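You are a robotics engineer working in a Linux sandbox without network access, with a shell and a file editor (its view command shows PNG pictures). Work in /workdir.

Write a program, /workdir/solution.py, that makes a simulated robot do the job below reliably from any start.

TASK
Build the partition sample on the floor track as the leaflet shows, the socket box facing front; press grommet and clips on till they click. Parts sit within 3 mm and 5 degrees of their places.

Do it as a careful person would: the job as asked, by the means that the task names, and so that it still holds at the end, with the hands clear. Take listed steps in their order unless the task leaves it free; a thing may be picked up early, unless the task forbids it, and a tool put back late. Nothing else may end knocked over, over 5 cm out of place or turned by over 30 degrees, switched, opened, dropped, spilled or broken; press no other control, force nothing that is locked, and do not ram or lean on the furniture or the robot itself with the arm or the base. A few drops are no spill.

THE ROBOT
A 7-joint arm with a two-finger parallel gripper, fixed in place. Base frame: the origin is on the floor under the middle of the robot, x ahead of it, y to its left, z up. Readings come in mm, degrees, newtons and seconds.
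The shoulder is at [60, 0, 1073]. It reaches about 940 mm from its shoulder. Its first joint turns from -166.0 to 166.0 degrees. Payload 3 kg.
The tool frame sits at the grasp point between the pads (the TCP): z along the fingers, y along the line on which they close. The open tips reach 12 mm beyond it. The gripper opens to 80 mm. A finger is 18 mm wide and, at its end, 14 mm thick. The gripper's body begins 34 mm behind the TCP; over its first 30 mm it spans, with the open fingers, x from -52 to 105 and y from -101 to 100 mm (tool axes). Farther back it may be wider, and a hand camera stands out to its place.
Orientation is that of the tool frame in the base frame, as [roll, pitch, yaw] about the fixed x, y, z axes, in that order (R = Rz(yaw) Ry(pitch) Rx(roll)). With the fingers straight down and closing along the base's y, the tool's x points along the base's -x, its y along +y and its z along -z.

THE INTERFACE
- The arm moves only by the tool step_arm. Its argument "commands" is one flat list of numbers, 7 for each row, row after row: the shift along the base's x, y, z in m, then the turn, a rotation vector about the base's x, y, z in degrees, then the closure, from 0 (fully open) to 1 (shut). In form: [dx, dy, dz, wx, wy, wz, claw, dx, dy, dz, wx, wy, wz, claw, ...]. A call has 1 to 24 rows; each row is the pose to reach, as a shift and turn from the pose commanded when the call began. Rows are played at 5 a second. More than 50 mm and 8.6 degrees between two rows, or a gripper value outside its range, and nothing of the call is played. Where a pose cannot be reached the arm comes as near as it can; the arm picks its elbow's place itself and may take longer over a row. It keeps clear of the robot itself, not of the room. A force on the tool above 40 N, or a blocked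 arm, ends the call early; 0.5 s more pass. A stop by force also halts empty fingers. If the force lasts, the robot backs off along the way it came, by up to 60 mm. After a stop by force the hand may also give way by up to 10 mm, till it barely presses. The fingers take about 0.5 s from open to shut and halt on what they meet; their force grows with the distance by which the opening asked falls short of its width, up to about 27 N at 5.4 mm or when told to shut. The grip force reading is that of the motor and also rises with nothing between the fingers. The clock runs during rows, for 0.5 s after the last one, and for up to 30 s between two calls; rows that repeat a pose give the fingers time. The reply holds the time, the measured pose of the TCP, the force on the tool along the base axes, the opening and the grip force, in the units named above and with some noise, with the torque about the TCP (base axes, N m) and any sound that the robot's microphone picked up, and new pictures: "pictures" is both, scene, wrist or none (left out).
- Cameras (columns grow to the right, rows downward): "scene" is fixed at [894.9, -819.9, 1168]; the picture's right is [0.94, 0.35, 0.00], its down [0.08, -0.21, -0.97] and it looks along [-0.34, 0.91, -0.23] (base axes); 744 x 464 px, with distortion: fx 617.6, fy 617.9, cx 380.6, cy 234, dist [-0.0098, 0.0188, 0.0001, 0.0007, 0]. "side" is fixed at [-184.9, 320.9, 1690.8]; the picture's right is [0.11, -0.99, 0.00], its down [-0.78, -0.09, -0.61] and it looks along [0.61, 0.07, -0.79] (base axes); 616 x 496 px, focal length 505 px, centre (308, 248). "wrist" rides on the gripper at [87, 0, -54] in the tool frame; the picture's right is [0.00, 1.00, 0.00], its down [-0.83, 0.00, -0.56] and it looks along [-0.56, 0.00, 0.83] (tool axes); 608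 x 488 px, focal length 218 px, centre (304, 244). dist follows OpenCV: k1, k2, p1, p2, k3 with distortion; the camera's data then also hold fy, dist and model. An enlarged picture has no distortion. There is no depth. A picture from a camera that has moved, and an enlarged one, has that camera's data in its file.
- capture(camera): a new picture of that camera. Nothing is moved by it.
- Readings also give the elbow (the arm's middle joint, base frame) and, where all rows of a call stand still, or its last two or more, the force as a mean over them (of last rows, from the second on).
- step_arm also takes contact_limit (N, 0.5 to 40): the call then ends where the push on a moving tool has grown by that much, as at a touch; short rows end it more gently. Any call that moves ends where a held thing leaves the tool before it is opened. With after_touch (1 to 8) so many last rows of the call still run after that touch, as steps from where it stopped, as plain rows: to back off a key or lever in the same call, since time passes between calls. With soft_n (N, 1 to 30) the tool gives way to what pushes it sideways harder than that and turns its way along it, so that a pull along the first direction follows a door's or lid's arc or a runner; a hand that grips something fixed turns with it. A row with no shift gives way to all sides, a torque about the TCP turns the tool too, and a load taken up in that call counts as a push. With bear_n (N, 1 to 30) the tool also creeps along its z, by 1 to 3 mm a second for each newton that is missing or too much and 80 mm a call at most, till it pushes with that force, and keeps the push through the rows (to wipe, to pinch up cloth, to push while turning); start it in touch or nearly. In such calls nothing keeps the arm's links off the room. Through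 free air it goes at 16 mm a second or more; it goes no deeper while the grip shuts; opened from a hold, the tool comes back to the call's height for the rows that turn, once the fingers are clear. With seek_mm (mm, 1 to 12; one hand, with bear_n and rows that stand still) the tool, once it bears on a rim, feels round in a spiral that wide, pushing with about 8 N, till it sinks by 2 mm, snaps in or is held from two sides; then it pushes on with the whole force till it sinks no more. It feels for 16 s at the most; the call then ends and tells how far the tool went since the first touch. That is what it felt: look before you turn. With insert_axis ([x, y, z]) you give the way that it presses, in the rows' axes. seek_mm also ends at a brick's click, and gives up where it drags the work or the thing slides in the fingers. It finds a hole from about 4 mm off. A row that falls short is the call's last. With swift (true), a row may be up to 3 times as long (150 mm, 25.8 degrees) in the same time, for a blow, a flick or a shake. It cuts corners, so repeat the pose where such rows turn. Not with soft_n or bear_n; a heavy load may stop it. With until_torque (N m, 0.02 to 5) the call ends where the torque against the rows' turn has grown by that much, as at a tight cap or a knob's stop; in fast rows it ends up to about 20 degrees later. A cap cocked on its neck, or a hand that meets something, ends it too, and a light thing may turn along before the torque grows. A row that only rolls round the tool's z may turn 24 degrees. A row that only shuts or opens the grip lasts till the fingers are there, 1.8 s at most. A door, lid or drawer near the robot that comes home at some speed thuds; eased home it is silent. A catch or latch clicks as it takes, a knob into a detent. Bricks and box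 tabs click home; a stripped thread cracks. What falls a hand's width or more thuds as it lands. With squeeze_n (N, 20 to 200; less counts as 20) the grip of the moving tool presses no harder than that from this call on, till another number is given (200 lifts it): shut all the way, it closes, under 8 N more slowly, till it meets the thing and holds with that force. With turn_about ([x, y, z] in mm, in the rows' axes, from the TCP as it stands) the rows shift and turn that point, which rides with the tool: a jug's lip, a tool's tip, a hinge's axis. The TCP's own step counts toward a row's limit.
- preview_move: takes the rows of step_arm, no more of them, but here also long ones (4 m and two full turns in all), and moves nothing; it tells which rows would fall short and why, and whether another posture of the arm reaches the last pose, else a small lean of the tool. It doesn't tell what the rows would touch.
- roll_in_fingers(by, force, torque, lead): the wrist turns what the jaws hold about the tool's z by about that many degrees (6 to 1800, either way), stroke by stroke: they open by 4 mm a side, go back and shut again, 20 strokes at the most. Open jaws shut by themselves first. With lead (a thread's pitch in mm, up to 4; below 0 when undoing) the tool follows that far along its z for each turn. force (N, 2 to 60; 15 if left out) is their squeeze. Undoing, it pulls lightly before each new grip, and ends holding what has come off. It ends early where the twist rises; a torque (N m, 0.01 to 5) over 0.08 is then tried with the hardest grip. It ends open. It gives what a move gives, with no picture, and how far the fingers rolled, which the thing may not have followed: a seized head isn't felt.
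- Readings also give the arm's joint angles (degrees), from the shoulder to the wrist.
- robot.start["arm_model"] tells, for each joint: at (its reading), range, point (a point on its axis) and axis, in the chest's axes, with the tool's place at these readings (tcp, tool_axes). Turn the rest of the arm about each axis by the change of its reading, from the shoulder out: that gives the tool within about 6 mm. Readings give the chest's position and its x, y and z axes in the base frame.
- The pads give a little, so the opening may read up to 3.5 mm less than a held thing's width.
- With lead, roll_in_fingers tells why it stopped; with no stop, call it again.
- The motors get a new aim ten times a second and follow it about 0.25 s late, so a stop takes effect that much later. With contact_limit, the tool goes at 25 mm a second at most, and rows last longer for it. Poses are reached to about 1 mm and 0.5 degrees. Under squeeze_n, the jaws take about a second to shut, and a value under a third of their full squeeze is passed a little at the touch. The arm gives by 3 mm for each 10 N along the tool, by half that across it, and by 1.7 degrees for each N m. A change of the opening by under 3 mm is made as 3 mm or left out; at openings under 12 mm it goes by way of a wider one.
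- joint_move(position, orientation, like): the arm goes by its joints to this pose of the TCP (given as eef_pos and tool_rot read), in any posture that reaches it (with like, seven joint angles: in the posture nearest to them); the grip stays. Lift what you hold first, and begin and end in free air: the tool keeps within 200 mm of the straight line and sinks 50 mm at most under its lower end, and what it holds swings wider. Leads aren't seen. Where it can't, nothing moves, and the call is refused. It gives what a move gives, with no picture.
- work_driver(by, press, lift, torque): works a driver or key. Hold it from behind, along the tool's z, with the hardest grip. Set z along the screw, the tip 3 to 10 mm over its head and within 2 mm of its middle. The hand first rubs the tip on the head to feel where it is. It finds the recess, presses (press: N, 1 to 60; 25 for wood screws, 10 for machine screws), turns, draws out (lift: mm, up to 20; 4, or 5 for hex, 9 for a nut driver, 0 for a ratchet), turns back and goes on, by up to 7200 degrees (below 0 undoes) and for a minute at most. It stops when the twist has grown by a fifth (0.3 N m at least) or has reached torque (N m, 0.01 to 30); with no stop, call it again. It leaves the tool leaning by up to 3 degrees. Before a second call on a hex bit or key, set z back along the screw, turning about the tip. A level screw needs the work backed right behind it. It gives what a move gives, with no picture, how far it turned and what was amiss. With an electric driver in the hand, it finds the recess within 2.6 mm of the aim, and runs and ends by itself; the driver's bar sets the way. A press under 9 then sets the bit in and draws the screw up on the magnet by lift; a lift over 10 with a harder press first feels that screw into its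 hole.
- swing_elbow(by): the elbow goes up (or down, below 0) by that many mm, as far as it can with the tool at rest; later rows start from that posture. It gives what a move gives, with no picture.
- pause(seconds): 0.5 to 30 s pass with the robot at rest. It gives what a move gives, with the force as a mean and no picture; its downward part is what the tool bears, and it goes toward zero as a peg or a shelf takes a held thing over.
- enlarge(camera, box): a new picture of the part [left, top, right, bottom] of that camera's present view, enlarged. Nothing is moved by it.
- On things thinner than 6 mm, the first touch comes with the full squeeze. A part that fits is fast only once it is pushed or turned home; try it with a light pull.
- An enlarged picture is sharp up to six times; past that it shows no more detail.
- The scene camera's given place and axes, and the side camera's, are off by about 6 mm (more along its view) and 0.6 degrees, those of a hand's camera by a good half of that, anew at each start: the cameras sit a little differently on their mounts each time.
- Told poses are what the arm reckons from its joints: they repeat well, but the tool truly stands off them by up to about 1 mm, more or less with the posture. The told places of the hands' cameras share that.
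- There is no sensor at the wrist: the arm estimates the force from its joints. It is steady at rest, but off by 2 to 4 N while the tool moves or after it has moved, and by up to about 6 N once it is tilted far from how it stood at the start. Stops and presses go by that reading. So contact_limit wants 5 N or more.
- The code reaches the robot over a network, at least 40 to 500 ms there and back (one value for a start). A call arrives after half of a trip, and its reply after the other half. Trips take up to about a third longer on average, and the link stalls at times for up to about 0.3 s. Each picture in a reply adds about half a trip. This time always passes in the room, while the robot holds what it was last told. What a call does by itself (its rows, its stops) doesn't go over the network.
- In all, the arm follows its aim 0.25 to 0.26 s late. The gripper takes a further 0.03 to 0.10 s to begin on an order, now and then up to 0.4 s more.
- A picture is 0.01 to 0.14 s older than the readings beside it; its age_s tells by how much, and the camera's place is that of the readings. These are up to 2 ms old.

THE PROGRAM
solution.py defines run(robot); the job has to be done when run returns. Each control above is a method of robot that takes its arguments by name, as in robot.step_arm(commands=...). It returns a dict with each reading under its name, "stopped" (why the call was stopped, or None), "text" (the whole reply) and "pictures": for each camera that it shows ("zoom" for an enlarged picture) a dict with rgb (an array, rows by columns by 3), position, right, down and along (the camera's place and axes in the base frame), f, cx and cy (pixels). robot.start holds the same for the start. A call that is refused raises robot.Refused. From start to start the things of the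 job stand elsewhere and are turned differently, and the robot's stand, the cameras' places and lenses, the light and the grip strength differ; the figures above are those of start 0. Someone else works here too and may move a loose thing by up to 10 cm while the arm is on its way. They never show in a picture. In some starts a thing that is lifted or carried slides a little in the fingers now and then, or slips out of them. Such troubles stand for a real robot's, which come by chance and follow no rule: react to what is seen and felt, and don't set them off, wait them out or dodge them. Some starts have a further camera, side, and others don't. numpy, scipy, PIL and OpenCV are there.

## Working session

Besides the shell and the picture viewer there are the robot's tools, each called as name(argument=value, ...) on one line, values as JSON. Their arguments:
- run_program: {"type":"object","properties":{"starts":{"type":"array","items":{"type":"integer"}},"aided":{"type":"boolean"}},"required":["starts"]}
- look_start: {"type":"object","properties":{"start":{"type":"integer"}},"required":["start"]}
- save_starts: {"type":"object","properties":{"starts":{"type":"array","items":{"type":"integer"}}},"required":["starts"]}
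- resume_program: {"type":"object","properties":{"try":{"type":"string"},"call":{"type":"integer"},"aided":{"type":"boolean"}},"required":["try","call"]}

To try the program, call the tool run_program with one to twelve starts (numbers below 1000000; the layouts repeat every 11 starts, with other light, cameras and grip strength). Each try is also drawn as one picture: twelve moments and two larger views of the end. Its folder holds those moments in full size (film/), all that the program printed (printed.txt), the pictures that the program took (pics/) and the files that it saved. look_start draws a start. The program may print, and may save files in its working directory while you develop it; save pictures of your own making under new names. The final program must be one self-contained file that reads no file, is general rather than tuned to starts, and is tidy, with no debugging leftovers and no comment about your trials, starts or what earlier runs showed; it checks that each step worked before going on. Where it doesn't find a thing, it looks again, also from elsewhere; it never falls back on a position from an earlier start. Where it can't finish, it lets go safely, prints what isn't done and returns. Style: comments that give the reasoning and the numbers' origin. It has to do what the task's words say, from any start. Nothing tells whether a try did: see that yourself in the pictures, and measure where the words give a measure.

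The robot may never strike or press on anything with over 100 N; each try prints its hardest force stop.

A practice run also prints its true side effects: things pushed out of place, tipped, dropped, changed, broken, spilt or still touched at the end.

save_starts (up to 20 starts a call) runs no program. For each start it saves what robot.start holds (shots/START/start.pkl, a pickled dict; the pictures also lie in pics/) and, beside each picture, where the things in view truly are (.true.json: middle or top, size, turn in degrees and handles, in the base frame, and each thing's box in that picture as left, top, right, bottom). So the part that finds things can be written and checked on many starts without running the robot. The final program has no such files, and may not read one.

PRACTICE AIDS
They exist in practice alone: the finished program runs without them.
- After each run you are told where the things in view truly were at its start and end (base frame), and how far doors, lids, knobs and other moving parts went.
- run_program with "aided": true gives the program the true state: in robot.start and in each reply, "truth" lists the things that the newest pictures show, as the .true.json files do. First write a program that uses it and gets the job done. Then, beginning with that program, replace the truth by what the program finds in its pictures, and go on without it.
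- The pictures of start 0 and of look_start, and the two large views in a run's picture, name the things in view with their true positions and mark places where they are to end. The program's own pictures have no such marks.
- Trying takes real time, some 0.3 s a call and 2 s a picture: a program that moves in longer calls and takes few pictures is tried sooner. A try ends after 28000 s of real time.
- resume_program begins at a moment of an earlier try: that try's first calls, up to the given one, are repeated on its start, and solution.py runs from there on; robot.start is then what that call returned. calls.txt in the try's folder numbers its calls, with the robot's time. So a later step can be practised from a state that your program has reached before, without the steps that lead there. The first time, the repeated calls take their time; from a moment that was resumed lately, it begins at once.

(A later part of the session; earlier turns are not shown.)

```bash
cd /workdir && cat src/h_grasp.py src/j_job.py src/z_dev.py
```

```text
# ---------------------------------------------------------------------------
# Choosing a grasp that suits both where a part is and where it is to go.
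# ---------------------------------------------------------------------------

SPARE = 16.0             # the fingers come down this much wider than the part
LET_GO = 7.0             # and open by this much to let go of it
STAND_OFF = 14.0         # the last look at a part is taken with the fingertips this far from it
# The hand's underside for a part between the fingers: from x, to x, and its z, with 3 mm to spare.
UNDERSIDE = (-24, 24, -31), (-56, -22, -39), (71, 116, -45), (-49, 49, -105)

Grasps = collections.namedtuple('Grasps', 'pose width depth touch size cost')
Plan = collections.namedtuple('Plan', 'cost grasp width depth goal number')
Detour = collections.namedtuple('Detour', 'cost plan lies')
AWKWARD = 18.0           # a little over the cost of a quarter turn, with the hand at 45 degrees at both ends


def pinch_grasps(shape, pinch, axes):
    """Slides the pads over a pinch's faces, from every direction."""
    cell = max(0.75, np.sqrt(np.ptp(pinch.xs) * np.ptp(pinch.zs)) / 45)
    xs, zs = (np.linspace(*span, 2 * int(np.ptp(span) / cell) + 1)[1::2] for span in (pinch.xs, pinch.zs))
    face = block(xs, [0], zs)
    cell_area = np.ptp(pinch.xs) * np.ptp(pinch.zs) / len(face)
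    for lean, flip in itertools.product(range(0, 360, 10 if pinch.round else 5), (0, 180)):
        tool = pointing_down(flip, lean)
        seen, body = apply(inv(tool), face), apply(inv(axes @ tool), shape.skeleton)
        beside = body[(np.abs(body[:, 1]) > pinch.width / 2 + 1) & (np.abs(body[:, 1]) < pinch.width / 2 + 34)]
        low, high = seen[:, 0].min(), seen[:, 0].max()
        # A round part touches along a line, so a pad's corner can hold it.
        for x in np.linspace(low - 2, high + 2, 9) if pinch.round else np.linspace(low, high, 27)[1:-1]:
            strip = seen[np.abs(seen[:, 0] - x) < 9]
            deepest = min([beside[np.abs(beside[:, 0] - x) < 11.2, 2].min(initial=np.inf) - 14]
                          + [body[(body[:, 0] > x + a) & (body[:, 0] < x + b), 2].min(initial=np.inf) - z
                             for a, b, z in UNDERSIDE])
            for depth in (5,) * pinch.round + (7, 9.5, 12, 16, 22):
                z = strip[:, 2].min() - cell / 2 + depth - 12
                under = strip[np.abs(strip[:, 2] - z - 3) < 9]
                if z > deepest or len(under) * cell_area < (30 if pinch.round else 45):
                    continue
                touch = under.mean(0)
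                size = np.linalg.norm(under - touch, axis=1).mean()
                # Prefer much of the pad in touch, about its middle, and a reserve for sliding.
                cost = (pinch.cost + 120 / (len(under) * cell_area) + 8 / depth
                        + ((touch[0] - x) / 4) ** 2 + ((touch[2] - z - 3) / 7) ** 2)
                yield axes @ tool @ shift(x, 0, z), pinch.width, depth, apply(axes @ tool, touch), size, cost


@functools.lru_cache(maxsize=None)
def grasps_of(kind):
    """All the ways to pinch a kind of part, in its own frame."""
    found = [grasp for pinch in kind.pinches for spin in (range(0, 180, 15) if pinch.round and kind is BOX else [0])
             for grasp in pinch_grasps(kind.shape, pinch, turn('z', spin) @ pinch.axes)]
    return Grasps(*map(np.array, zip(*found)))


def fouls(kind, grasp, width):
    """True if the open fingers would meet the part itself, say the bridge beside a clip's leg."""
    return any(clearance([Thing(fingers(round(width + wider)), grasp)], [Thing(kind.shape, np.eye(4))], 2) < 1.5
               for wider in (LET_GO, SPARE))


# A few points on the hand's underside, and on a fingertip whose pad lies at y = 0.
PROBES = np.vstack([PALM.skeleton, CAMERA.skeleton])
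PROBES = PROBES[np.unique((PROBES / 22).round(), axis=0, return_index=True)[1]]
PROBES = PROBES[PROBES[:, 2] > -130]
TIP = block(both(9), (0, 14), [12])


class Relief:
    """The heights of things on a 3 mm grid: a rough test of very many poses of the hand at once."""

    def __init__(self, things, bench):
        corners = [apply(thing.pose, thing.shape.corners) for thing in things]
        self.low = np.vstack(corners).min(0)[:2] - 9
        self.heights = np.zeros(self.cells(np.vstack(corners)).max(0) + 4)
        for thing, points in zip(things, corners):
            (left, near), (right, far) = self.cells(points).min(0), self.cells(points).max(0) + 1
            grid = block(self.low[0] + 3 * np.arange(left, right), self.low[1] + 3 * np.arange(near, far), [bench])
            back, sky = inv(thing.pose), 1e6
            share = thing.shape.cut(apply(back, (*thing.middle[:2], bench + sky)), apply(back, grid), 0.5)
            patch = self.heights[left:right, near:far]
            np.maximum(patch, (bench + sky * (1 - np.minimum(share, 2))).reshape(patch.shape), out=patch)

    def cells(self, points):
        return np.round((points[..., :2] - self.low) / 3).astype(int)

    def clear(self, tools, openings):
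        tips = [(TIP + openings[:, None, None] * (0, 0.5, 0)) * (1, side, 1) for side in both(1)]
        points = np.concatenate(tips + [np.broadcast_to(PROBES, (len(tools),) + PROBES.shape)], axis=1)
        points = points @ tools[:, :3, :3].transpose(0, 2, 1) + tools[:, None, :3, 3]
        cells = np.clip(self.cells(points), 0, np.array(self.heights.shape) - 1)
        return (points[..., 2] > self.heights[cells[..., 0], cells[..., 1]]).all(1)


class Planner(Surveyor):

    def __init__(self, robot):
        super().__init__(robot)
        self.shunned = []        # tool poses at which something went wrong, and what it costs to try there again

    def awkwardness(self, kind, grasps, pose):
        """For each grasp, how bad it is with the part at this pose; inf if the hand would meet the bench."""
        up = pose[2] @ grasps.pose                  # the tool's axes' heights, and its own
        tilt = np.degrees(np.arccos(np.clip(-up[:, 2], -1, 1)))
        body = (up[:, :3] @ np.vstack([PALM.corners, CAMERA.corners]).T).min(1)
        tips = 12 * up[:, 2] - 9 * np.abs(up[:, 0]) - (grasps.width / 2 + SPARE / 2 + 14) * np.abs(up[:, 1])
        spare = up[:, 3] - self.bench + np.minimum(body - 1.5, tips)
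        lever = np.linalg.norm(np.cross(grasps.touch - kind.shape.middle, pose[2, :3]), axis=1)
        cost = (tilt / 25) ** 2 + 0.2 * kind.heft * lever / grasps.size + np.maximum(0, 4 - spare) / 4
        return np.where((tilt < 62) & (spare > 1.5), cost, np.inf)

    def rated(self, kind, grasps, poses, wider, relief):
        """The awkwardness of every grasp at each of these poses; inf where it is plainly out of reach or blocked."""
        known, costs = {}, np.full((len(poses), len(grasps.pose)), np.inf)
        for row, pose in zip(costs, poses):
            key = pose[2].round(2).tobytes()
            if key not in known:
                known[key] = self.awkwardness(kind, grasps, pose)
            some = np.flatnonzero(known[key] < np.inf)
            some = some[self.chain.may_reach(pose @ grasps.pose[some])]
            some = some[relief.clear(pose @ grasps.pose[some], np.minimum(80, grasps.width[some] + wider))]
            row[some] = known[key][some]
        return costs

    def best_tool(self, tools, costs, width, depth, rise, things, margin=1.0):
        """Of these tool poses, the one that the hand can best come to, leave, and rise from
        by rise mm, with margin mm to spare: its cost and its number."""
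        tried = np.flatnonzero(costs < np.inf)
        best = np.inf, None
        if not len(tried):
            return best
        backs = tools[tried] @ shift(z=-depth - STAND_OFF)
        joints, reached = self.chain.solve(np.vstack([tools[tried], shift(z=rise) @ tools[tried], backs]))
        joints = joints.reshape(3, -1, 7)
        costs = np.where(reached.reshape(3, -1).all(0), costs[tried] + 0.27 * self.chain.strain(joints).sum(0), np.inf)
        for failed, penalty in self.shunned:
            offs = np.array([np.hypot(*apart(failed, tool)) for tool in tools[tried]])
            costs[offs < 35] += penalty * np.exp(-(offs[offs < 35] / 20) ** 2)
        for n in np.argsort(costs):
            if costs[n] + 0.3 >= best[0]:
                break
            tool, back = tools[tried[n]], backs[n]
            ways = [tool, between(tool, back, 0.5)] + [shift(z=z) @ back for z in (0, 30, 60, 90)]
            least = min(10.0, self.arm_room(joints[:, n], things) - 10)
            for pose in ways + [shift(z=z) @ tool for z in range(20, int(rise), 20)]:
                least = clearance(hand_at(pose, width), things + [STAND], least) if least >= margin else least
            if least >= margin:
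                best = min(best, (costs[n] + 3 / (least - margin + 1), tried[n]), key=lambda option: option[0])
        return best

    def plan(self, part, things, goals, entry=10.0):
        """The best grasp for bringing part, among things, to one of the goals from entry mm above it."""
        kind, grasps, relief = part.kind, grasps_of(part.kind), Relief(things, self.bench)
        starts, goals = part.pose @ np.array(kind.twins), np.array(goals)
        taking = self.rated(kind, grasps, starts, SPARE, relief)
        some = taking.min(0) < np.inf
        grasps, taking = Grasps(*(field[some] for field in grasps)), taking[:, some]
        putting = 1.5 * self.rated(kind, grasps, goals, LET_GO, relief)
        bound = grasps.cost + taking.min(0) + putting.min(0) + 0.6
        # Grasps from one direction and near each other mostly fare alike, so each family sends three at a time.
        sent, queue, best = collections.Counter(), [], None
        for i in np.argsort(bound)[:np.isfinite(bound).sum()]:
            family = np.r_[grasps.pose[i, :3, :3].ravel() * 20, grasps.pose[i, :3, 3] / 25].round().astype(int).tobytes()
            queue.append((sent[family] // 3, bound[i], i))
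            sent[family] += 1
        queue = (i for _, _, i in sorted(queue) if not fouls(kind, grasps.pose[i], grasps.width[i]))
        for tries, i in enumerate(queue):
            if tries >= 250 or best and (tries >= 40 or bound[i] >= best.cost):
                break
            pose, width, depth = grasps.pose[i], grasps.width[i], grasps.depth[i]
            take, s = self.best_tool(starts @ pose, taking[:, i], min(80, width + SPARE), depth, 35, things)
            if s is not None:
                put, g = self.best_tool(goals @ pose, putting[:, i], width + LET_GO, depth, entry + 30, things)
                if grasps.cost[i] + take + put < (best.cost if best else np.inf):
                    twin = kind.twins[s]
                    best = Plan(grasps.cost[i] + take + put, twin @ pose, width, depth, goals[g] @ inv(twin), g)
        return best

    def spots(self, kind, rest, things):
        """Places on the bench where a part so turned has room, the roomiest and handiest first: poses
        on the bench's top. The bench runs along the floor track and lies under all that has stood on it."""
        floor, (low, high) = self.floor(), self.trodden
        grid = block(np.arange(low[0] + 40, high[0] - 40, 20), np.arange(low[1] + 40, high[1] - 40, 20), [0])
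        points = apply(floor, grid + (0, 0, 10))
        room = np.min([t.shape.gap(apply(inv(t.pose), points)) for t in things], axis=0)
        worth = np.minimum(room, 190) - 0.3 * np.abs(np.linalg.norm((points - self.chain.shoulder)[:, :2], axis=1) - 540)
        found, places = [], []
        for i in np.argsort(-worth):
            if len(found) < 3 and room[i] > 30 and all(np.linalg.norm(grid[i] - other) > 90 for other in found):
                found.append(grid[i])
        for spot, yaw in itertools.product(found, range(0, 360, 30)):
            lying = shift(*spot) @ turn('z', yaw) @ kind.resting(rest)
            inner = apply(lying, kind.shape.core.corners)[:, :2]
            if (inner > low).all() and (inner < high).all() and clearance([Thing(kind.shape, floor @ lying)], things, 12) >= 12:
                places.append(floor @ shift(*spot) @ turn('z', yaw))
        return places

    def stages(self, kind, goals):
        """The ways in which a part can lie on the bench: how many carries each is from the goals, the
        turn, and the turns from which it can be let go. A clip rocks onto its legs from a lean of
        25 degrees (its middle of mass is 24 mm over feet 22 mm long), so 12 are safe."""
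        leans = [np.eye(4)] + [turn(axis, a) for axis in 'xy' for a in both(12) if kind in (CLIP, GROMMET)]
        left = [(rest, [lean @ rest for lean in leans]) for rest in kind.lies] + kind.perches
        grasps, found = grasps_of(kind), []
        useful = np.any([(goal @ grasps.pose)[:, 2, 2] < -np.cos(np.radians(35)) for goal in goals], axis=0)
        for carries in (1, 2, 3):
            next_to = [stage for stage in left
                       if (useful & (self.awkwardness(kind, grasps, self.floor() @ kind.resting(stage[0])) < np.inf)).any()]
            left = [stage for stage in left if not any(stage is other for other in next_to)]
            for rest, releases in next_to:
                found.append((carries, rest, releases))
                for release in releases:
                    useful = useful | (self.awkwardness(kind, grasps, self.floor() @ kind.resting(release)) < np.inf)
        return found

    def moves(self, part, things, goals, most=3, avoid=()):
        """Ways to set a part down on a free spot, first those that leave it the fewest carries (most at the most)
        from the goals: that number, the plan, and the part as it will lie."""
        kind = part.kind
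        for carries, rest, releases in self.stages(kind, goals):
            places = self.spots(kind, rest, things + list(avoid)) if carries <= most else []
            for _ in range(4):
                stops = [place @ kind.resting(release) for place in places for release in releases]
                plan = stops and self.plan(part, things, stops)
                if not plan:
                    break
                place = places[plan.number // len(releases)]
                yield carries, plan, Part(kind, place @ kind.resting(rest) @ inv(stops[plan.number]) @ plan.goal)
                places = [other for other in places if apart(place, other)[1] > 35]

    def detour(self, part, things, goals, entry, most):
        """The first carry of a way that sets part down, so many times at most, and takes it anew."""
        best = None
        for carries, plan, there in self.moves(part, things, goals, most):
            after = self.plan(there, things, goals, entry) if carries == 1 else self.detour(there, things, goals, entry, carries - 1)
            if after and (not best or max(plan.cost, after.cost) < best.cost):
                best = Detour(max(plan.cost, after.cost), plan, there.pose)
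                if after.cost < AWKWARD:
                    break
        return best


# ---------------------------------------------------------------------------
# The job.
# ---------------------------------------------------------------------------

PATIENCE = 10            # troubles at one step of the leaflet before giving up


class Builder(Handler):

    def done(self, place):
        return place.name in self.built and (not place.clicks or place.name in self.clicked)

    def carry(self, part, plan, lies):
        trace('detour', part.kind.name, 'cost %.1f' % plan.cost, plan.width, plan.depth, plan.grasp[:3, 3])  # DEV
        self.take(part, plan)
        self.set_down(plan.goal, lies)

    def move_aside(self, part):
        """Sets a part on a free spot, lying as handily as it can; False if it can't be taken."""
        goals = self.goals(next(place for place in PLACES if place.kind is part.kind))
        racked = part.kind in BOARDS and self.on_shelf(part)
        for _, plan, there in () if racked else self.moves(part, self.things([part]), goals, avoid=[part]):
            self.carry(part, plan, there.pose)
            return True
        return False

    def bring_nearer(self, board, cost):
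        """A board that can only be reached at one end would swing in the fingers. It is
        moved to the rack's other slot if that is clearly easier; False if it isn't."""
        slots = self.free_slots(board.kind)
        plan = self.plan(board, self.things([board]), slots, RACK.shape.high[2] - SHELF) if slots else None
        if plan and plan.cost < cost - 4:
            self.carry(board, plan, plan.goal)
            return True
        return False

    def fetch(self, place):
        """Takes a part for this place. One that lies the wrong way is first set down so
        that it can be taken well; if that won't do, it is brought into the open or a neighbour makes room."""
        goals = self.goals(place)
        for part in self.loose():
            if self.in_sample(part) and part.kind is not place.kind:
                self.move_aside(part)
        for most in (3, 2, 1, 0):
            parts = [part for part in self.loose() if part.kind is place.kind]
            parts = [part for part in parts if self.in_sample(part)] or parts
            plans = [(self.plan(part, self.things([part]), goals, place.entry), part) for part in parts]
            plans = [pair for pair in plans if pair[0]]
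            if plans:
                plan, part = min(plans, key=lambda pair: pair[0].cost)
                if most and part.kind in BOARDS and self.bring_nearer(part, plan.cost):
                    continue
                trace('plan', place.name, 'cost %.1f' % plan.cost, plan.width, plan.depth, plan.grasp[:3, 3])  # DEV
                return self.take(part, plan)
            detours = ((part, self.detour(part, self.things([part]), goals, place.entry, carries))
                       for carries in range(1, most + 1) for part in parts)
            part, detour = next((pair for pair in detours if pair[1]), (None, None))
            if not detour:
                break
            self.carry(part, detour.plan, detour.lies)
        gaps = [(clearance([part], parts, 130), part) for part in self.loose()]
        any(self.move_aside(part) for gap, part in sorted(gaps, key=lambda pair: pair[0]) if gap < 130)
        raise Trouble('there was no way to take the %s' % place.kind.name)

    def adopt(self, part):
        """A part that slipped may have fallen into its place. A round one's twins are 30 degrees apart."""
        for place, twin in itertools.product(PLACES, part.kind.twins):
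            way, angle = apart(part.pose @ twin, self.home @ place.pose)
            if place.kind is part.kind and place.name not in self.built and way < 3 + place.loose * place.clicks and angle < 16:
                if angle < 5 or part.kind in ROUND:
                    part.pose, self.built[place.name] = part.pose @ twin, part
                    self.clicked.discard(place.name)

    def mend(self, place):
        """A part that sits too high is pressed down lightly; one that is still off is put in anew,
        twice at the most and if it can be taken at all."""
        name = place.name
        if not self.sits(name) and self.offset(name)[0][2] > 1.5:
            self.press(name, 1.5, 8)
        for _ in range(2):
            part = self.built[name]
            plan = not self.sits(name) and self.plan(part, self.things([part]), self.goals(place), place.entry)
            if plan:
                self.take(part, plan)
                self.put(place)

    def work(self, place):
        """One step of the leaflet."""
        trace('=====', place.name); snapshot(self, 'steps.pkl')  # DEV
        name = place.name
        if name not in self.built:
            self.clicked.discard(name)
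            if not self.held:
                self.fetch(place)
            self.put(place)
        if not place.clicks:
            self.mend(place)
        # The robot stops a push at 40 N. Only a brisker one carries on to the 45 N that a fit may take.
        for step in (2, 7):
            if not self.done(place):
                self.press(name, step, 45)
        trace('offset', name, *self.offset(name))  # DEV
        if not self.done(place):
            self.forget(self.built[name])        # so that it is put on anew
            raise Trouble('it did not click')

    def recover(self, place):
        """Gets the hand clear and empty, and finds what has gone missing. A part that
        can't be put down stays in the hand for another try at its place."""
        if self.held and not self.holding():
            self.lose(self.held)
        self.rise(self.tallest + 20)
        if self.held:
            self.check_hold(self.still_photo(self.held))
            try:
                self.park()
            except Trouble:
                if not (self.held and self.holding() and self.held.kind is place.kind):
                    raise
        while self.lost:
            self.adopt(self.seek(*self.lost[0]))
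            self.lost.pop(0)

    def build(self):
        views = self.survey()
        with contextlib.suppress(Trouble):
            self.feel_height(views)
        troubles, upset = collections.Counter(), bool(self.lost)
        while not all(map(self.done, PLACES)):
            place = next(place for place in PLACES if not self.done(place))
            try:
                if upset:
                    self.recover(place)
                upset = False
                self.work(place)
            except Trouble as trouble:
                print('%s: %s' % (place.name, trouble))
                trace('TROUBLE', trouble, self.arm.stopped); snapshot(self)  # DEV
                troubles[place.name] += trouble.weight
                if troubles[place.name] >= PATIENCE:
                    return
                if self.aim is not None and not self.lost:
                    self.shunned.append((self.aim, 8))
                upset, self.aim = True, None

    def withdraw(self):
        """Leaves the hand empty and clear of everything."""
        arm = self.arm
        if self.held and self.holding():
            with contextlib.suppress(Trouble):
                self.park()
        if self.held:
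            arm.feel(shift(z=self.bench - lowest(self.moving(arm.pose))) @ arm.pose, limit=6)
            self.let_go(arm.pose @ self.held.pose)
        self.rise(280)


def run(robot):
    builder = Builder(robot)
    try:
        builder.build()
    except (Trouble, robot.Refused) as trouble:
        print('stopped: %s' % trouble)
    with contextlib.suppress(robot.Refused):
        builder.withdraw()
    for place in PLACES:
        if not builder.done(place):
            print('not done: %s' % place.name)
        elif not builder.sits(place.name):
            print('may be off its place: %s' % place.name)
    trace('cpu', time.process_time())  # DEV


import pickle, time  # DEV
KNOWN = {'stops so far', 'text', 'time_s', 'eef_pos', 'tool_rot', 'wrist_force', 'ft_torque', 'width', 'grasp_force', 'joint angles', 'elbow', 'chest position', 'chest axes', 'pictures', 'truth', 'arm_model', 'mean force', "joints allow a turn about the tool's z of"}  # DEV
KEPT = []; TRACE = 'trace.txt'  # DEV
np.set_printoptions(precision=2, suppress=True, linewidth=170)  # DEV
def trace(*a):  # DEV
    if a[0] != 'reply' or a[1]: print(*a, file=open(TRACE, 'a'))  # DEV
def keep(view, reply):  # DEV
    KEPT.append(1); view.number = len(KEPT)  # DEV
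    pic = dict(reply['pictures']['zoom']); pic['rgb'] = cv2.imencode('.png', pic['rgb'])[1]  # DEV
    with open('views.pkl', 'ab') as f: pickle.dump((pic, view.tool, view.width, view.mount.six.copy() if view.mount else None, reply.get('truth')), f)  # DEV
def truth_parts(truth):  # DEV
    K = {'steel': STUD, 'wool': WOOL, 'blue': BOX, 'head': HEAD, 'white': CONDUIT, 'green': GREEN, 'pink': PINK, 'black': GROMMET, 'orange': CLIP}  # DEV
    out = []  # DEV
    for t in truth:  # DEV
        if t['name'].split()[0] not in K: continue  # DEV
        k = K[t['name'].split()[0]]; P = shift(*t['centre'][:2], t['foot_top_z'][0] - 0.5) @ turn('z', t['yaw'])  # DEV
        if k is CLIP and t['tilt'] > 45: P = P @ shift(z=11) @ turn('y', 90) @ shift(0, 0, -15.5)  # DEV
        out.append(Part(k, P))  # DEV
    return out  # DEV
def six(T): return untwist(T) * [1, 1, 1, 57.3, 57.3, 57.3]  # DEV
def snapshot(b, file='states.pkl'):  # DEV
    row = lambda t: (getattr(getattr(t, 'kind', None), 'name', 'prop'), np.array(b.arm.pose @ t.pose if t.held else t.pose))  # DEV
    state = dict(six=b.arm.mount.six, tint=b.arm.mount.tint, home=b.home, bench=b.bench, trodden=b.trodden, slots=b.slots, clicked=b.clicked, time=b.arm.time,  # DEV
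                 fixtures=[row(t) for t in b.fixtures], parts=[row(t) for t in b.parts if not t.held], built={n: row(p) for n, p in b.built.items()},  # DEV
                 lost=[(k.name, p) for k, p in b.lost] + [row(t) for t in b.parts if t.held])  # DEV
    with open(file, 'ab') as f: pickle.dump(state, f)  # DEV
```

```bash
cd /workdir && cat src/i_handle.py
```

```text
# ---------------------------------------------------------------------------
# Taking a part, setting it down, putting it in and pressing it home.
# ---------------------------------------------------------------------------

# A part can slide between the pads, along the tool's x and z, and swing about the line between them.
SLIDES = block(np.arange(-9, 9.1, 1.5), np.arange(-6, 15.1, 1.5), np.arange(-21, 21.1, 1.5))
SLIDE_MOVES = np.array([shift(x, 0, z) @ turn('y', angle) for x, z, angle in SLIDES])
# Where to aim (mm) at each try to get a part in. The closest fits leave 0.6 mm a side.
DITHER = (0, 0), (0, 0), (0.9, 0), (-0.9, 0), (0, 0.9), (0, -0.9), (1.9, 0), (-1.9, 0), (0, 1.9), (0, -1.9)
# The task allows 3 mm and 5 degrees; the rest is left for errors of measuring.
NEAR_ENOUGH = 2.2, 3.5


class Handler(Planner):

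    def __init__(self, robot):
        super().__init__(robot)
        self.hold = None         # the plan by which the held part was taken
        self.grip_width = 0.0
        self.origins = []        # where it can go back to
        self.slots = []          # the poses from which boards have been taken out of the rack
        self.aim = None          # the tool pose that the work at hand leads to
        self.clicked = set()     # the names of the places whose parts have clicked home

    def in_room(self, part):
        return Thing(part.shape, self.arm.pose @ part.pose) if part.held else part

    def in_sample(self, part):
        return (np.abs(apply(inv(self.home), part.middle)[:2]) < BASE.shape.high[:2]).all()

    def goals(self, place):
        return self.home @ shift(z=place.loose) @ place.pose @ np.array(place.kind.twins)

    def still_photo(self, *things, margin=8.0):
        self.arm.rest()
        return self.arm.photo(outline(*map(self.in_room, things), margin=margin))

    def feel_height(self, views):
        """The pictures leave a doubt of 2 mm about how far the fingertips lie ahead of the camera.
        A light touch on a block of the floor track (20 mm high) settles it."""
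        arm = self.arm
        tools = np.array([self.home @ shift(x, 0, 20 + 12) @ pointing_down(yaw) for x in both(55.5) for yaw in range(0, 360, 30)])
        number = self.best_tool(shift(z=5) @ tools, np.zeros(len(tools)), 0, 0, 25, self.things(), 4)[1]
        if number is None:
            return
        self.travel(shift(z=30) @ tools[number])
        touched = arm.feel(shift(z=6) @ tools[number]) and not arm.feel(shift(z=-8) @ tools[number], 1)
        error = arm.pose[2, 3] - tools[number, 2, 3]
        trace('felt', touched, error, self.home[2, 3] + error, arm.force)  # DEV
        arm.line(shift(z=30) @ tools[number], 10)
        if touched and abs(error) < 4:
            calibrate(self.base, views, self.things(), arm.mount, self.home[2, 3] + error)
            self.home, self.bench = self.base.pose, self.floor()[2, 3]
            for thing in self.things([self.base]):
                thing.pose = shift(z=error) @ thing.pose

    def confirm(self, part, view):
        """Measures a part anew where it stood; one that isn't there any more is lost."""
        others = self.things()
        was = part.pose  # DEV
        fit([(part, level_axes(part), (2, 2, 0.5, 0.7, 0.7, 2))], [view], others)
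        trace('confirm', part.kind.name, six(inv(was) @ part.pose), agreement(part, [view], others), '%.2f' % worth(part, [view], others), view.number)  # DEV
        seen = agreement(part, [view], others, 0.7)
        if seen.count > 25 and seen.share < DOUBTFUL or has_slid(part, [view], others):
            self.lose(part)
            raise Trouble('the %s is not where it was' % part.kind.name)

    def take(self, part, plan):
        """Looks from above, looks again from close by, and only then closes in and grips."""
        arm, name = self.arm, part.kind.name

        def tool(back=0.0):
            return part.pose @ plan.grasp @ shift(z=-back)

        back, self.aim = plan.depth + STAND_OFF, tool()
        arm.grip(plan.width + SPARE)
        height = max(self.tallest + 20, lowest(self.moving(tool(back))) - self.bench + 40)
        up = self.ascent(tool(back), height, step=5)
        if not up:
            raise Trouble('the %s is out of reach' % name)
        self.travel(up[0][-1])
        view = self.still_photo(part, margin=90)
        if not self.review([view]):
            raise Trouble('something near the %s has been moved' % name)
        self.confirm(part, view)
        if not arm.follow([shift(*tool(back)[:3, 3] - up[0][0][:3, 3]) @ pose for pose in up[0][::-1]], contact_limit=8):
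            raise Trouble('the hand met something on its way to the %s' % name)
        self.confirm(part, self.still_photo(part))
        if not (arm.feel(tool(back), 5) and arm.feel(tool(), 3)):
            if not arm.stopped:          # the robot refuses this pose, say because of its own body
                self.shunned.append((self.aim, np.inf))
            arm.line(tool(back), 10)
            raise Trouble('the fingers did not get to the %s' % name)
        arm.settle(tool())
        # The squeeze is at its full 27 N when the opening asked is 5.4 mm short.
        arm.grip(plan.width - 6 if plan.width > 20 else 0)
        trace('grip', name, plan.width, arm.width, arm.squeeze, arm.force, 'off', six(inv(tool()) @ arm.pose))  # DEV
        if not max(1, plan.width - 4.5) < arm.width < plan.width + 2:
            arm.grip(plan.width + SPARE)
            arm.line(tool(back), 10)
            raise Trouble('the fingers did not close on the %s as they should' % name)
        self.origins = [] if self.in_sample(part) else [part.pose @ twin for twin in part.kind.twins]
        self.slots += self.origins if part.kind in BOARDS and self.on_shelf(part) else []
        self.forget(part)
        self.held, self.hold, self.grip_width = part, plan, arm.width
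        # The pads centre the part between them; in their plane it stays where it was.
        miss = untwist(inv(tool()) @ arm.pose) * (1, 0, 1, 0, 1, 0)
        part.pose, part.held = inv(plan.grasp @ twist(miss)), True
        if not arm.line(shift(z=35) @ arm.pose, 6):
            raise Trouble('the %s did not come away' % name)
        self.check_hold(self.still_photo(part))

    def holding(self):
        """Empty fingers close on to the opening asked."""
        return self.arm.width > self.grip_width - 1.5

    def check_hold(self, view):
        """Measures how the part sits between the fingers, in which it may have slid."""
        part = self.held
        if not self.holding():
            raise Trouble('the %s slipped out of the fingers' % part.kind.name)
        others, pads = self.things(), inv(part.pose) @ shift(z=12 - min(self.hold.depth, 18) / 2)
        options = [Thing(part.shape, part.pose, True) for _ in range(3)]
        search(options[2], pads, SLIDE_MOVES, [view], others)
        # The flat pads let it neither roll nor turn much; a little is left for errors of the camera's seat.
        fit([(options[0], pads, (1.5, 0.8, 1.5, 0.1, 2, 0.7))], [view], others, (1.0, 0.5, 0.25))
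        for option in options[1:]:
            fit([(option, pads, (3, 0.8, 3, 0.1, 3, 0.7))], [view], others)
        seen = [agreement(option, [view], others) for option in options]
        ways = [np.linalg.norm(apply(option.pose - part.pose, part.shape.corners), axis=1).max() for option in options]
        # A slide has to do better than chance could, and a picture that shows next to nothing proves none.
        scores = [share - 0.8 / np.sqrt(count + 1) * min(1.5, way / 6) for (share, count, _), way in zip(seen, ways)]
        best = np.argmax(scores) if seen[0].count > 20 else 0
        trace('hold', part.kind.name, six(options[best].pose @ inv(part.pose)), '%.2f %d' % seen[best][:2], view.number, self.arm.width, 'SLID' * int(ways[best] > 4), best, np.round(scores, 2))  # DEV
        part.pose = options[best].pose

    def let_go(self, lies):
        """Opens the fingers, draws them back and rises; the part is expected at lies."""
        arm, part = self.arm, self.held
        self.held, part.held, part.pose = None, False, lies
        arm.grip(max(self.hold.width + LET_GO, 14))      # under 12 mm the fingers overshoot
        arm.line(arm.pose @ shift(z=-self.hold.depth - STAND_OFF), 5)
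        arm.line(shift(z=30) @ arm.pose, 15)

    def set_down(self, goal, lies):
        """Puts the held part on the bench at goal, from which it settles to lies."""
        arm, part = self.arm, self.held

        def tool(height, aside=(0, 0)):
            """If making up for a slide would take the hand into the bench, the part is set down askew."""
            for share in np.linspace(0, 1, 6):
                pose = goal @ between(inv(part.pose), self.hold.grasp, share)
                pose = shift(z=lowest([Thing(part.shape, goal)]) - lowest([Thing(part.shape, pose @ part.pose)])) @ pose
                if lowest(hand_at(pose, self.hold.width + LET_GO)) > self.bench + 1:
                    break
            return shift(*goal[:2, :2] @ aside, height) @ pose

        self.aim = tool(0)
        self.travel(tool(35))
        # The rack and the holder leave a millimetre of play.
        for dither in DITHER[1:] if self.on_shelf(Thing(part.shape, goal)) else DITHER[:1]:
            self.check_hold(self.still_photo(part))
            if arm.feel(tool(35, dither)) and arm.feel(tool(6, dither)):
                break
            arm.line(shift(z=tool(35)[2, 3] - arm.pose[2, 3]) @ arm.pose, 8)
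        else:
            raise Trouble('the %s met something as it was set down' % part.kind.name)
        arm.feel(tool(-0.3, dither), 1.5)
        trace('set down', six(inv(goal) @ arm.pose @ part.pose), arm.stopped, arm.force)  # DEV
        self.still_photo(part)  # DEV
        self.let_go(lies)
        view = self.still_photo(part, margin=30)
        seat(part, [view], self.things(), 8)
        trace('lies', six(inv(lies) @ part.pose))  # DEV
        self.confirm(part, view)

    def best_goal(self, goals, entry, costs=0.0):
        """The number of the goal that suits the held part best as it really sits in the fingers, if any does.
        The hand's shape is rounded outward, so a millimetre of overlap is allowed."""
        part, hold = self.held, self.hold
        grasp = Grasps(*(np.array([field]) for field in (inv(part.pose), hold.width, hold.depth, part.shape.middle, 1, 0)))
        costs = costs + np.concatenate([self.awkwardness(part.kind, grasp, goal) for goal in goals])
        return self.best_tool(goals @ inv(part.pose), costs, hold.width + LET_GO, hold.depth, entry + 30, self.things(), -1)[1]

    def free_slots(self, kind):
        return [slot for slot in self.slots if has_room(Part(kind, slot), self.loose())]

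    def park(self):
        """Puts the held part back where it was taken from (a board into its rack), or else on a free spot."""
        kind = self.held.kind
        homes = self.free_slots(kind) if kind in BOARDS else self.origins
        goals = homes + [place @ kind.resting(rest) for rest in kind.lies for place in self.spots(kind, rest, self.things())]
        number = self.best_goal(np.array(goals), 10, np.arange(len(goals)) >= len(homes)) if goals else None
        if number is None:
            raise Trouble('there is nowhere to put the %s down' % kind.name)
        self.hold = self.hold._replace(grasp=inv(self.held.pose))
        self.set_down(goals[number], goals[number])

    def refit(self, views):
        """The arm's reckoning is off by up to 1 mm, differently in each posture. So the sample
        is measured anew from the posture in which the work is done."""
        own = {name: inv(self.base.pose) @ part.pose for name, part in self.built.items()}
        self.base.pose = self.home
        fit([(self.base, np.eye(4), (0.6, 0.6, 0.4, 0.04, 0.04, 0.1))], views, self.in_view(), (1.0, 0.5, 0.25))
        trace('base', six(inv(self.home) @ self.base.pose), agreement(self.base, views, self.in_view()), [v.number for v in views])  # DEV
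        if apart(self.home, self.base.pose)[0] > 1.5:        # little of it shows, and parallel edges were mixed up
            self.base.pose = self.home
        for name, part in self.built.items():
            part.pose = self.base.pose @ own[name]

    def in_view(self):
        return self.things() + ([self.held] if self.held else [])

    def seen_at(self, part, views):
        """The pose that the views give a part of the sample, which has only its fit's play."""
        copy, others = Thing(part.shape, part.pose), [thing for thing in self.in_view() if thing is not part]
        fit([(copy, np.eye(4), (1, 1, 0.7, 0.7, 0.7, 1))], views, others, (1.5, 1.0, 0.5, 0.25))
        trace('  ', part.kind.name, six(inv(part.pose) @ copy.pose), agreement(copy, views, others))  # DEV
        return copy.pose

    def guidance(self, place, views):
        """How far the parts that guide this one stand off their places where it meets them (x, y).
        With the boards in, the head track's edges can't be told from theirs, so it is left as last seen."""
        mouth = place.pose[:3, 3] + (0, 0, place.entry)
        offsets = []
        for name in place.guides:
            guide, home = self.built[name], PLACE[name].pose
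            pose = guide.pose if place.kind is CLIP else self.seen_at(guide, views)
            point = np.clip(apply(inv(home), mouth), guide.shape.low, guide.shape.high)
            offsets.append(apply(inv(self.base.pose) @ pose, point) - apply(home, point))
        return np.mean(offsets, axis=0)[:2] * place.along if offsets else np.zeros(2)

    def glide(self, goal):
        """A board is heavy and topples easily, so it is carried low if there is room: up to the
        goal's height, across to the line of its slot, and edgewise along that. False if there is none."""
        arm, things = self.arm, self.things() + [STAND]
        way, along = goal[:3, 3] - arm.pose[:3, 3], self.home[:3, 0]
        corners = [arm.pose, shift(z=way[2]) @ arm.pose, shift(*-along * (way @ along)) @ goal, goal]
        poses = [pose for start, end in zip(corners, corners[1:]) for pose in straight(start, end, 15)]
        joints, reached = self.chain.solve(poses, arm.joints, LEEWAY)
        if not reached.all() or self.arm_room(joints, things) < 10 or any(clearance(self.moving(pose), things, 3) < 3 for pose in poses):
            return False
        if not arm.follow(poses, contact_limit=10) and arm.stopped:
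            raise Trouble('the arm was stopped on its way')
        return max(apart(arm.pose, goal)) < 4

    def approach(self, place, tool):
        """Brings the held part over its place. It hides much of that, so the way leads past a look
        from beside it: on the part's own side, or else the robot's. Returns that view in a list."""
        if place.kind in BOARDS and self.glide(tool(place.entry + 12)):
            return []
        side = np.sign(place.pose[1, 3] or apply(inv(self.home), self.chain.shoulder)[1]) * (120 if place.kind is HEAD else 60)
        views = []
        if self.chain.solve([tool(place.entry + 30, (0, side))])[1][0]:
            self.travel(tool(place.entry + 30, (0, side)))
            guides = [self.built[name] for name in place.guides]
            views = [self.still_photo(self.base, Thing(place.kind.shape, self.home @ place.pose), *guides)]
            self.refit(views)
        self.travel(tool(place.entry + 30))
        return views

    def put(self, place):
        """Lowers the held part into its place by sight, ready to stop at a touch, and lets go."""
        arm, part = self.arm, self.held
        number = self.best_goal(self.goals(place), place.entry)
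        if number is None:
            raise Trouble('the %s has slid too far in the fingers' % part.kind.name)
        # Name the part's axes anew, so that the chosen twin is the place's own pose.
        twin = part.kind.twins[number]
        part.pose, self.aim = part.pose @ inv(twin), self.goals(place)[number] @ inv(part.pose)
        target = Thing(part.shape, self.home @ place.pose)

        def tool(height, aside=(0, 0)):
            """A board keeps off the frame till it is just over its rail and end stops (22 mm high)."""
            off = np.sign(place.pose[1, 3]) * np.interp(height, (28, 36, 54), (0.3, 5, 10))
            return self.base.pose @ shift(aside[0], aside[1] + off, height) @ place.pose @ inv(part.pose)

        beside = self.approach(place, tool)
        clicks = arm.clicks
        for dither in DITHER:
            arm.line(tool(place.entry + 12), 8)
            view = self.still_photo(part, target, margin=20)
            self.check_hold(view)
            self.refit(beside + [view])
            if self.lower(place, tool, self.guidance(place, beside + [view]) + dither):
                break
            if not arm.line(shift(z=tool(place.entry + 12)[2, 3] - arm.pose[2, 3]) @ arm.pose, 8):
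                raise Trouble('the %s is jammed' % place.name)
        else:
            raise Trouble('the %s does not go in' % place.name)
        self.let_go(arm.pose @ part.pose if place.clicks else self.base.pose @ place.pose)
        self.built[place.name] = part
        if arm.clicks > clicks:
            self.clicked.add(place.name)
        self.measure(place.name)

    def lower(self, place, tool, aim):
        """One try to get the held part in, slowest at the mouth; True if it is deep enough to be let go."""
        arm, part = self.arm, self.held
        mouth = place.entry
        below = np.r_[np.arange(mouth + 2.5, mouth - 4, -1.5), np.arange(mouth - 4, 0, -4.5)]
        below = np.r_[below[below > place.loose + 4], place.loose + np.array([4, 2.5, 1, -0.3, -1.2])]
        above, below = ([tool(height, aim) for height in heights] for heights in ((mouth + 8, mouth + 4), below))
        if arm.follow(above, contact_limit=8):
            arm.settle(above[-1])
            arm.follow(below, contact_limit=8)
        trace('down', place.name, 'aim', aim, 'height %.1f' % ((inv(self.base.pose) @ arm.pose @ part.pose)[2, 3] - place.pose[2, 3]), arm.stopped, arm.force, arm.torque, arm.width, arm.clicks)  # DEV
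        # A long part that catches at one end swings in the fingers before the arm feels anything.
        self.check_hold(self.still_photo(part))
        corners = part.shape.corners
        heights = (apply(inv(self.base.pose) @ arm.pose @ part.pose, corners) - apply(place.pose, corners))[:, 2]
        trace('heights', heights.min(), heights.mean(), heights.max())  # DEV
        return heights.mean() < place.loose + 3 and heights.max() < place.loose + 4.5

    def press(self, name, step, most):
        """Presses on a part's top with both fingertips, side by side across the sample. Each step (mm)
        adds about 2.5 N for each mm; it ends at a click, at most newtons, or at the robot's own stop."""
        arm, part = self.arm, self.built[name]
        top = apply(part.pose, (0, 0, part.shape.high[2]))
        opening = max(0, np.ptp(part.shape.corners[:, 1]) - 20)
        tools = np.array([shift(*top) @ shift(z=12) @ pointing_down(heading(self.home[:3, 0]) + yaw) for yaw in (0, 180)])
        number = self.best_tool(shift(z=3) @ tools, np.zeros(2), opening, 0, 25, self.things([part]))[1]
        if number is None:
            raise Trouble('there is no room to press the %s' % name)
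        arm.grip(opening)
        self.travel(shift(z=25) @ tools[number])
        arm.settle(shift(z=3) @ tools[number])
        clicks, idle = arm.clicks, arm.rest()[2]
        for _ in range(int(40 / step)):
            moved = arm.follow([shift(z=-step) @ arm.pose])
            trace('press', name, 'over home %.2f' % (arm.pose[2, 3] - 12 - apply(self.base.pose @ PLACE[name].pose, (0, 0, part.shape.high[2]))[2]), arm.force, arm.stopped, arm.clicks)  # DEV
            if not moved or arm.clicks > clicks or arm.force[2] - idle > most:
                break
        if arm.clicks > clicks:
            self.clicked.add(name)
        part.pose = self.base.pose @ PLACE[name].pose
        arm.line(shift(z=55) @ tools[number], 10)
        self.measure(name)

    def measure(self, name):
        """Sees how a part sits from where the hand has risen, and in case of doubt from two more sides.
        A board is seen edge-on from there, which always leaves doubt."""
        part = self.built[name]
        start, views = part.pose, [self.still_photo(part, margin=40)]
        self.refit(views)
        part.pose = self.seen_at(part, views)
        seen = agreement(part, views, self.things(), 0.7)
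        if self.sits(name) and seen.share > SURE and part.kind not in BOARDS:
            return
        views += self.look(part.middle, outline(part, margin=40), [(60, -15, 280), (-60, -15, 280)])
        self.refit(views)
        part.pose = start
        if not locate(part, views, self.things()):
            self.lose(part)
            raise Trouble('the %s did not stay in its place' % name)
        trace('MEASURED', name, *self.offset(name), agreement(part, views, self.things()), [v.number for v in views])  # DEV

    def offset(self, name):
        """How far a part of the sample is from its place: its shift, and its turn. It can't sit too low. A board's
        lean counts little, as the clips draw it in; a foot that has missed its slot is over 20 mm off."""
        part, home = self.built[name], self.base.pose @ PLACE[name].pose
        way = apply(inv(home) @ part.pose, part.shape.middle) - part.shape.middle
        return np.r_[way[0], way[1] / (4 if part.kind in BOARDS else 1), max(way[2], 0)], apart(home, part.pose)[1]

    def sits(self, name):
        way, angle = self.offset(name)
        return np.linalg.norm(way) < NEAR_ENOUGH[0] and angle < NEAR_ENOUGH[1]
```

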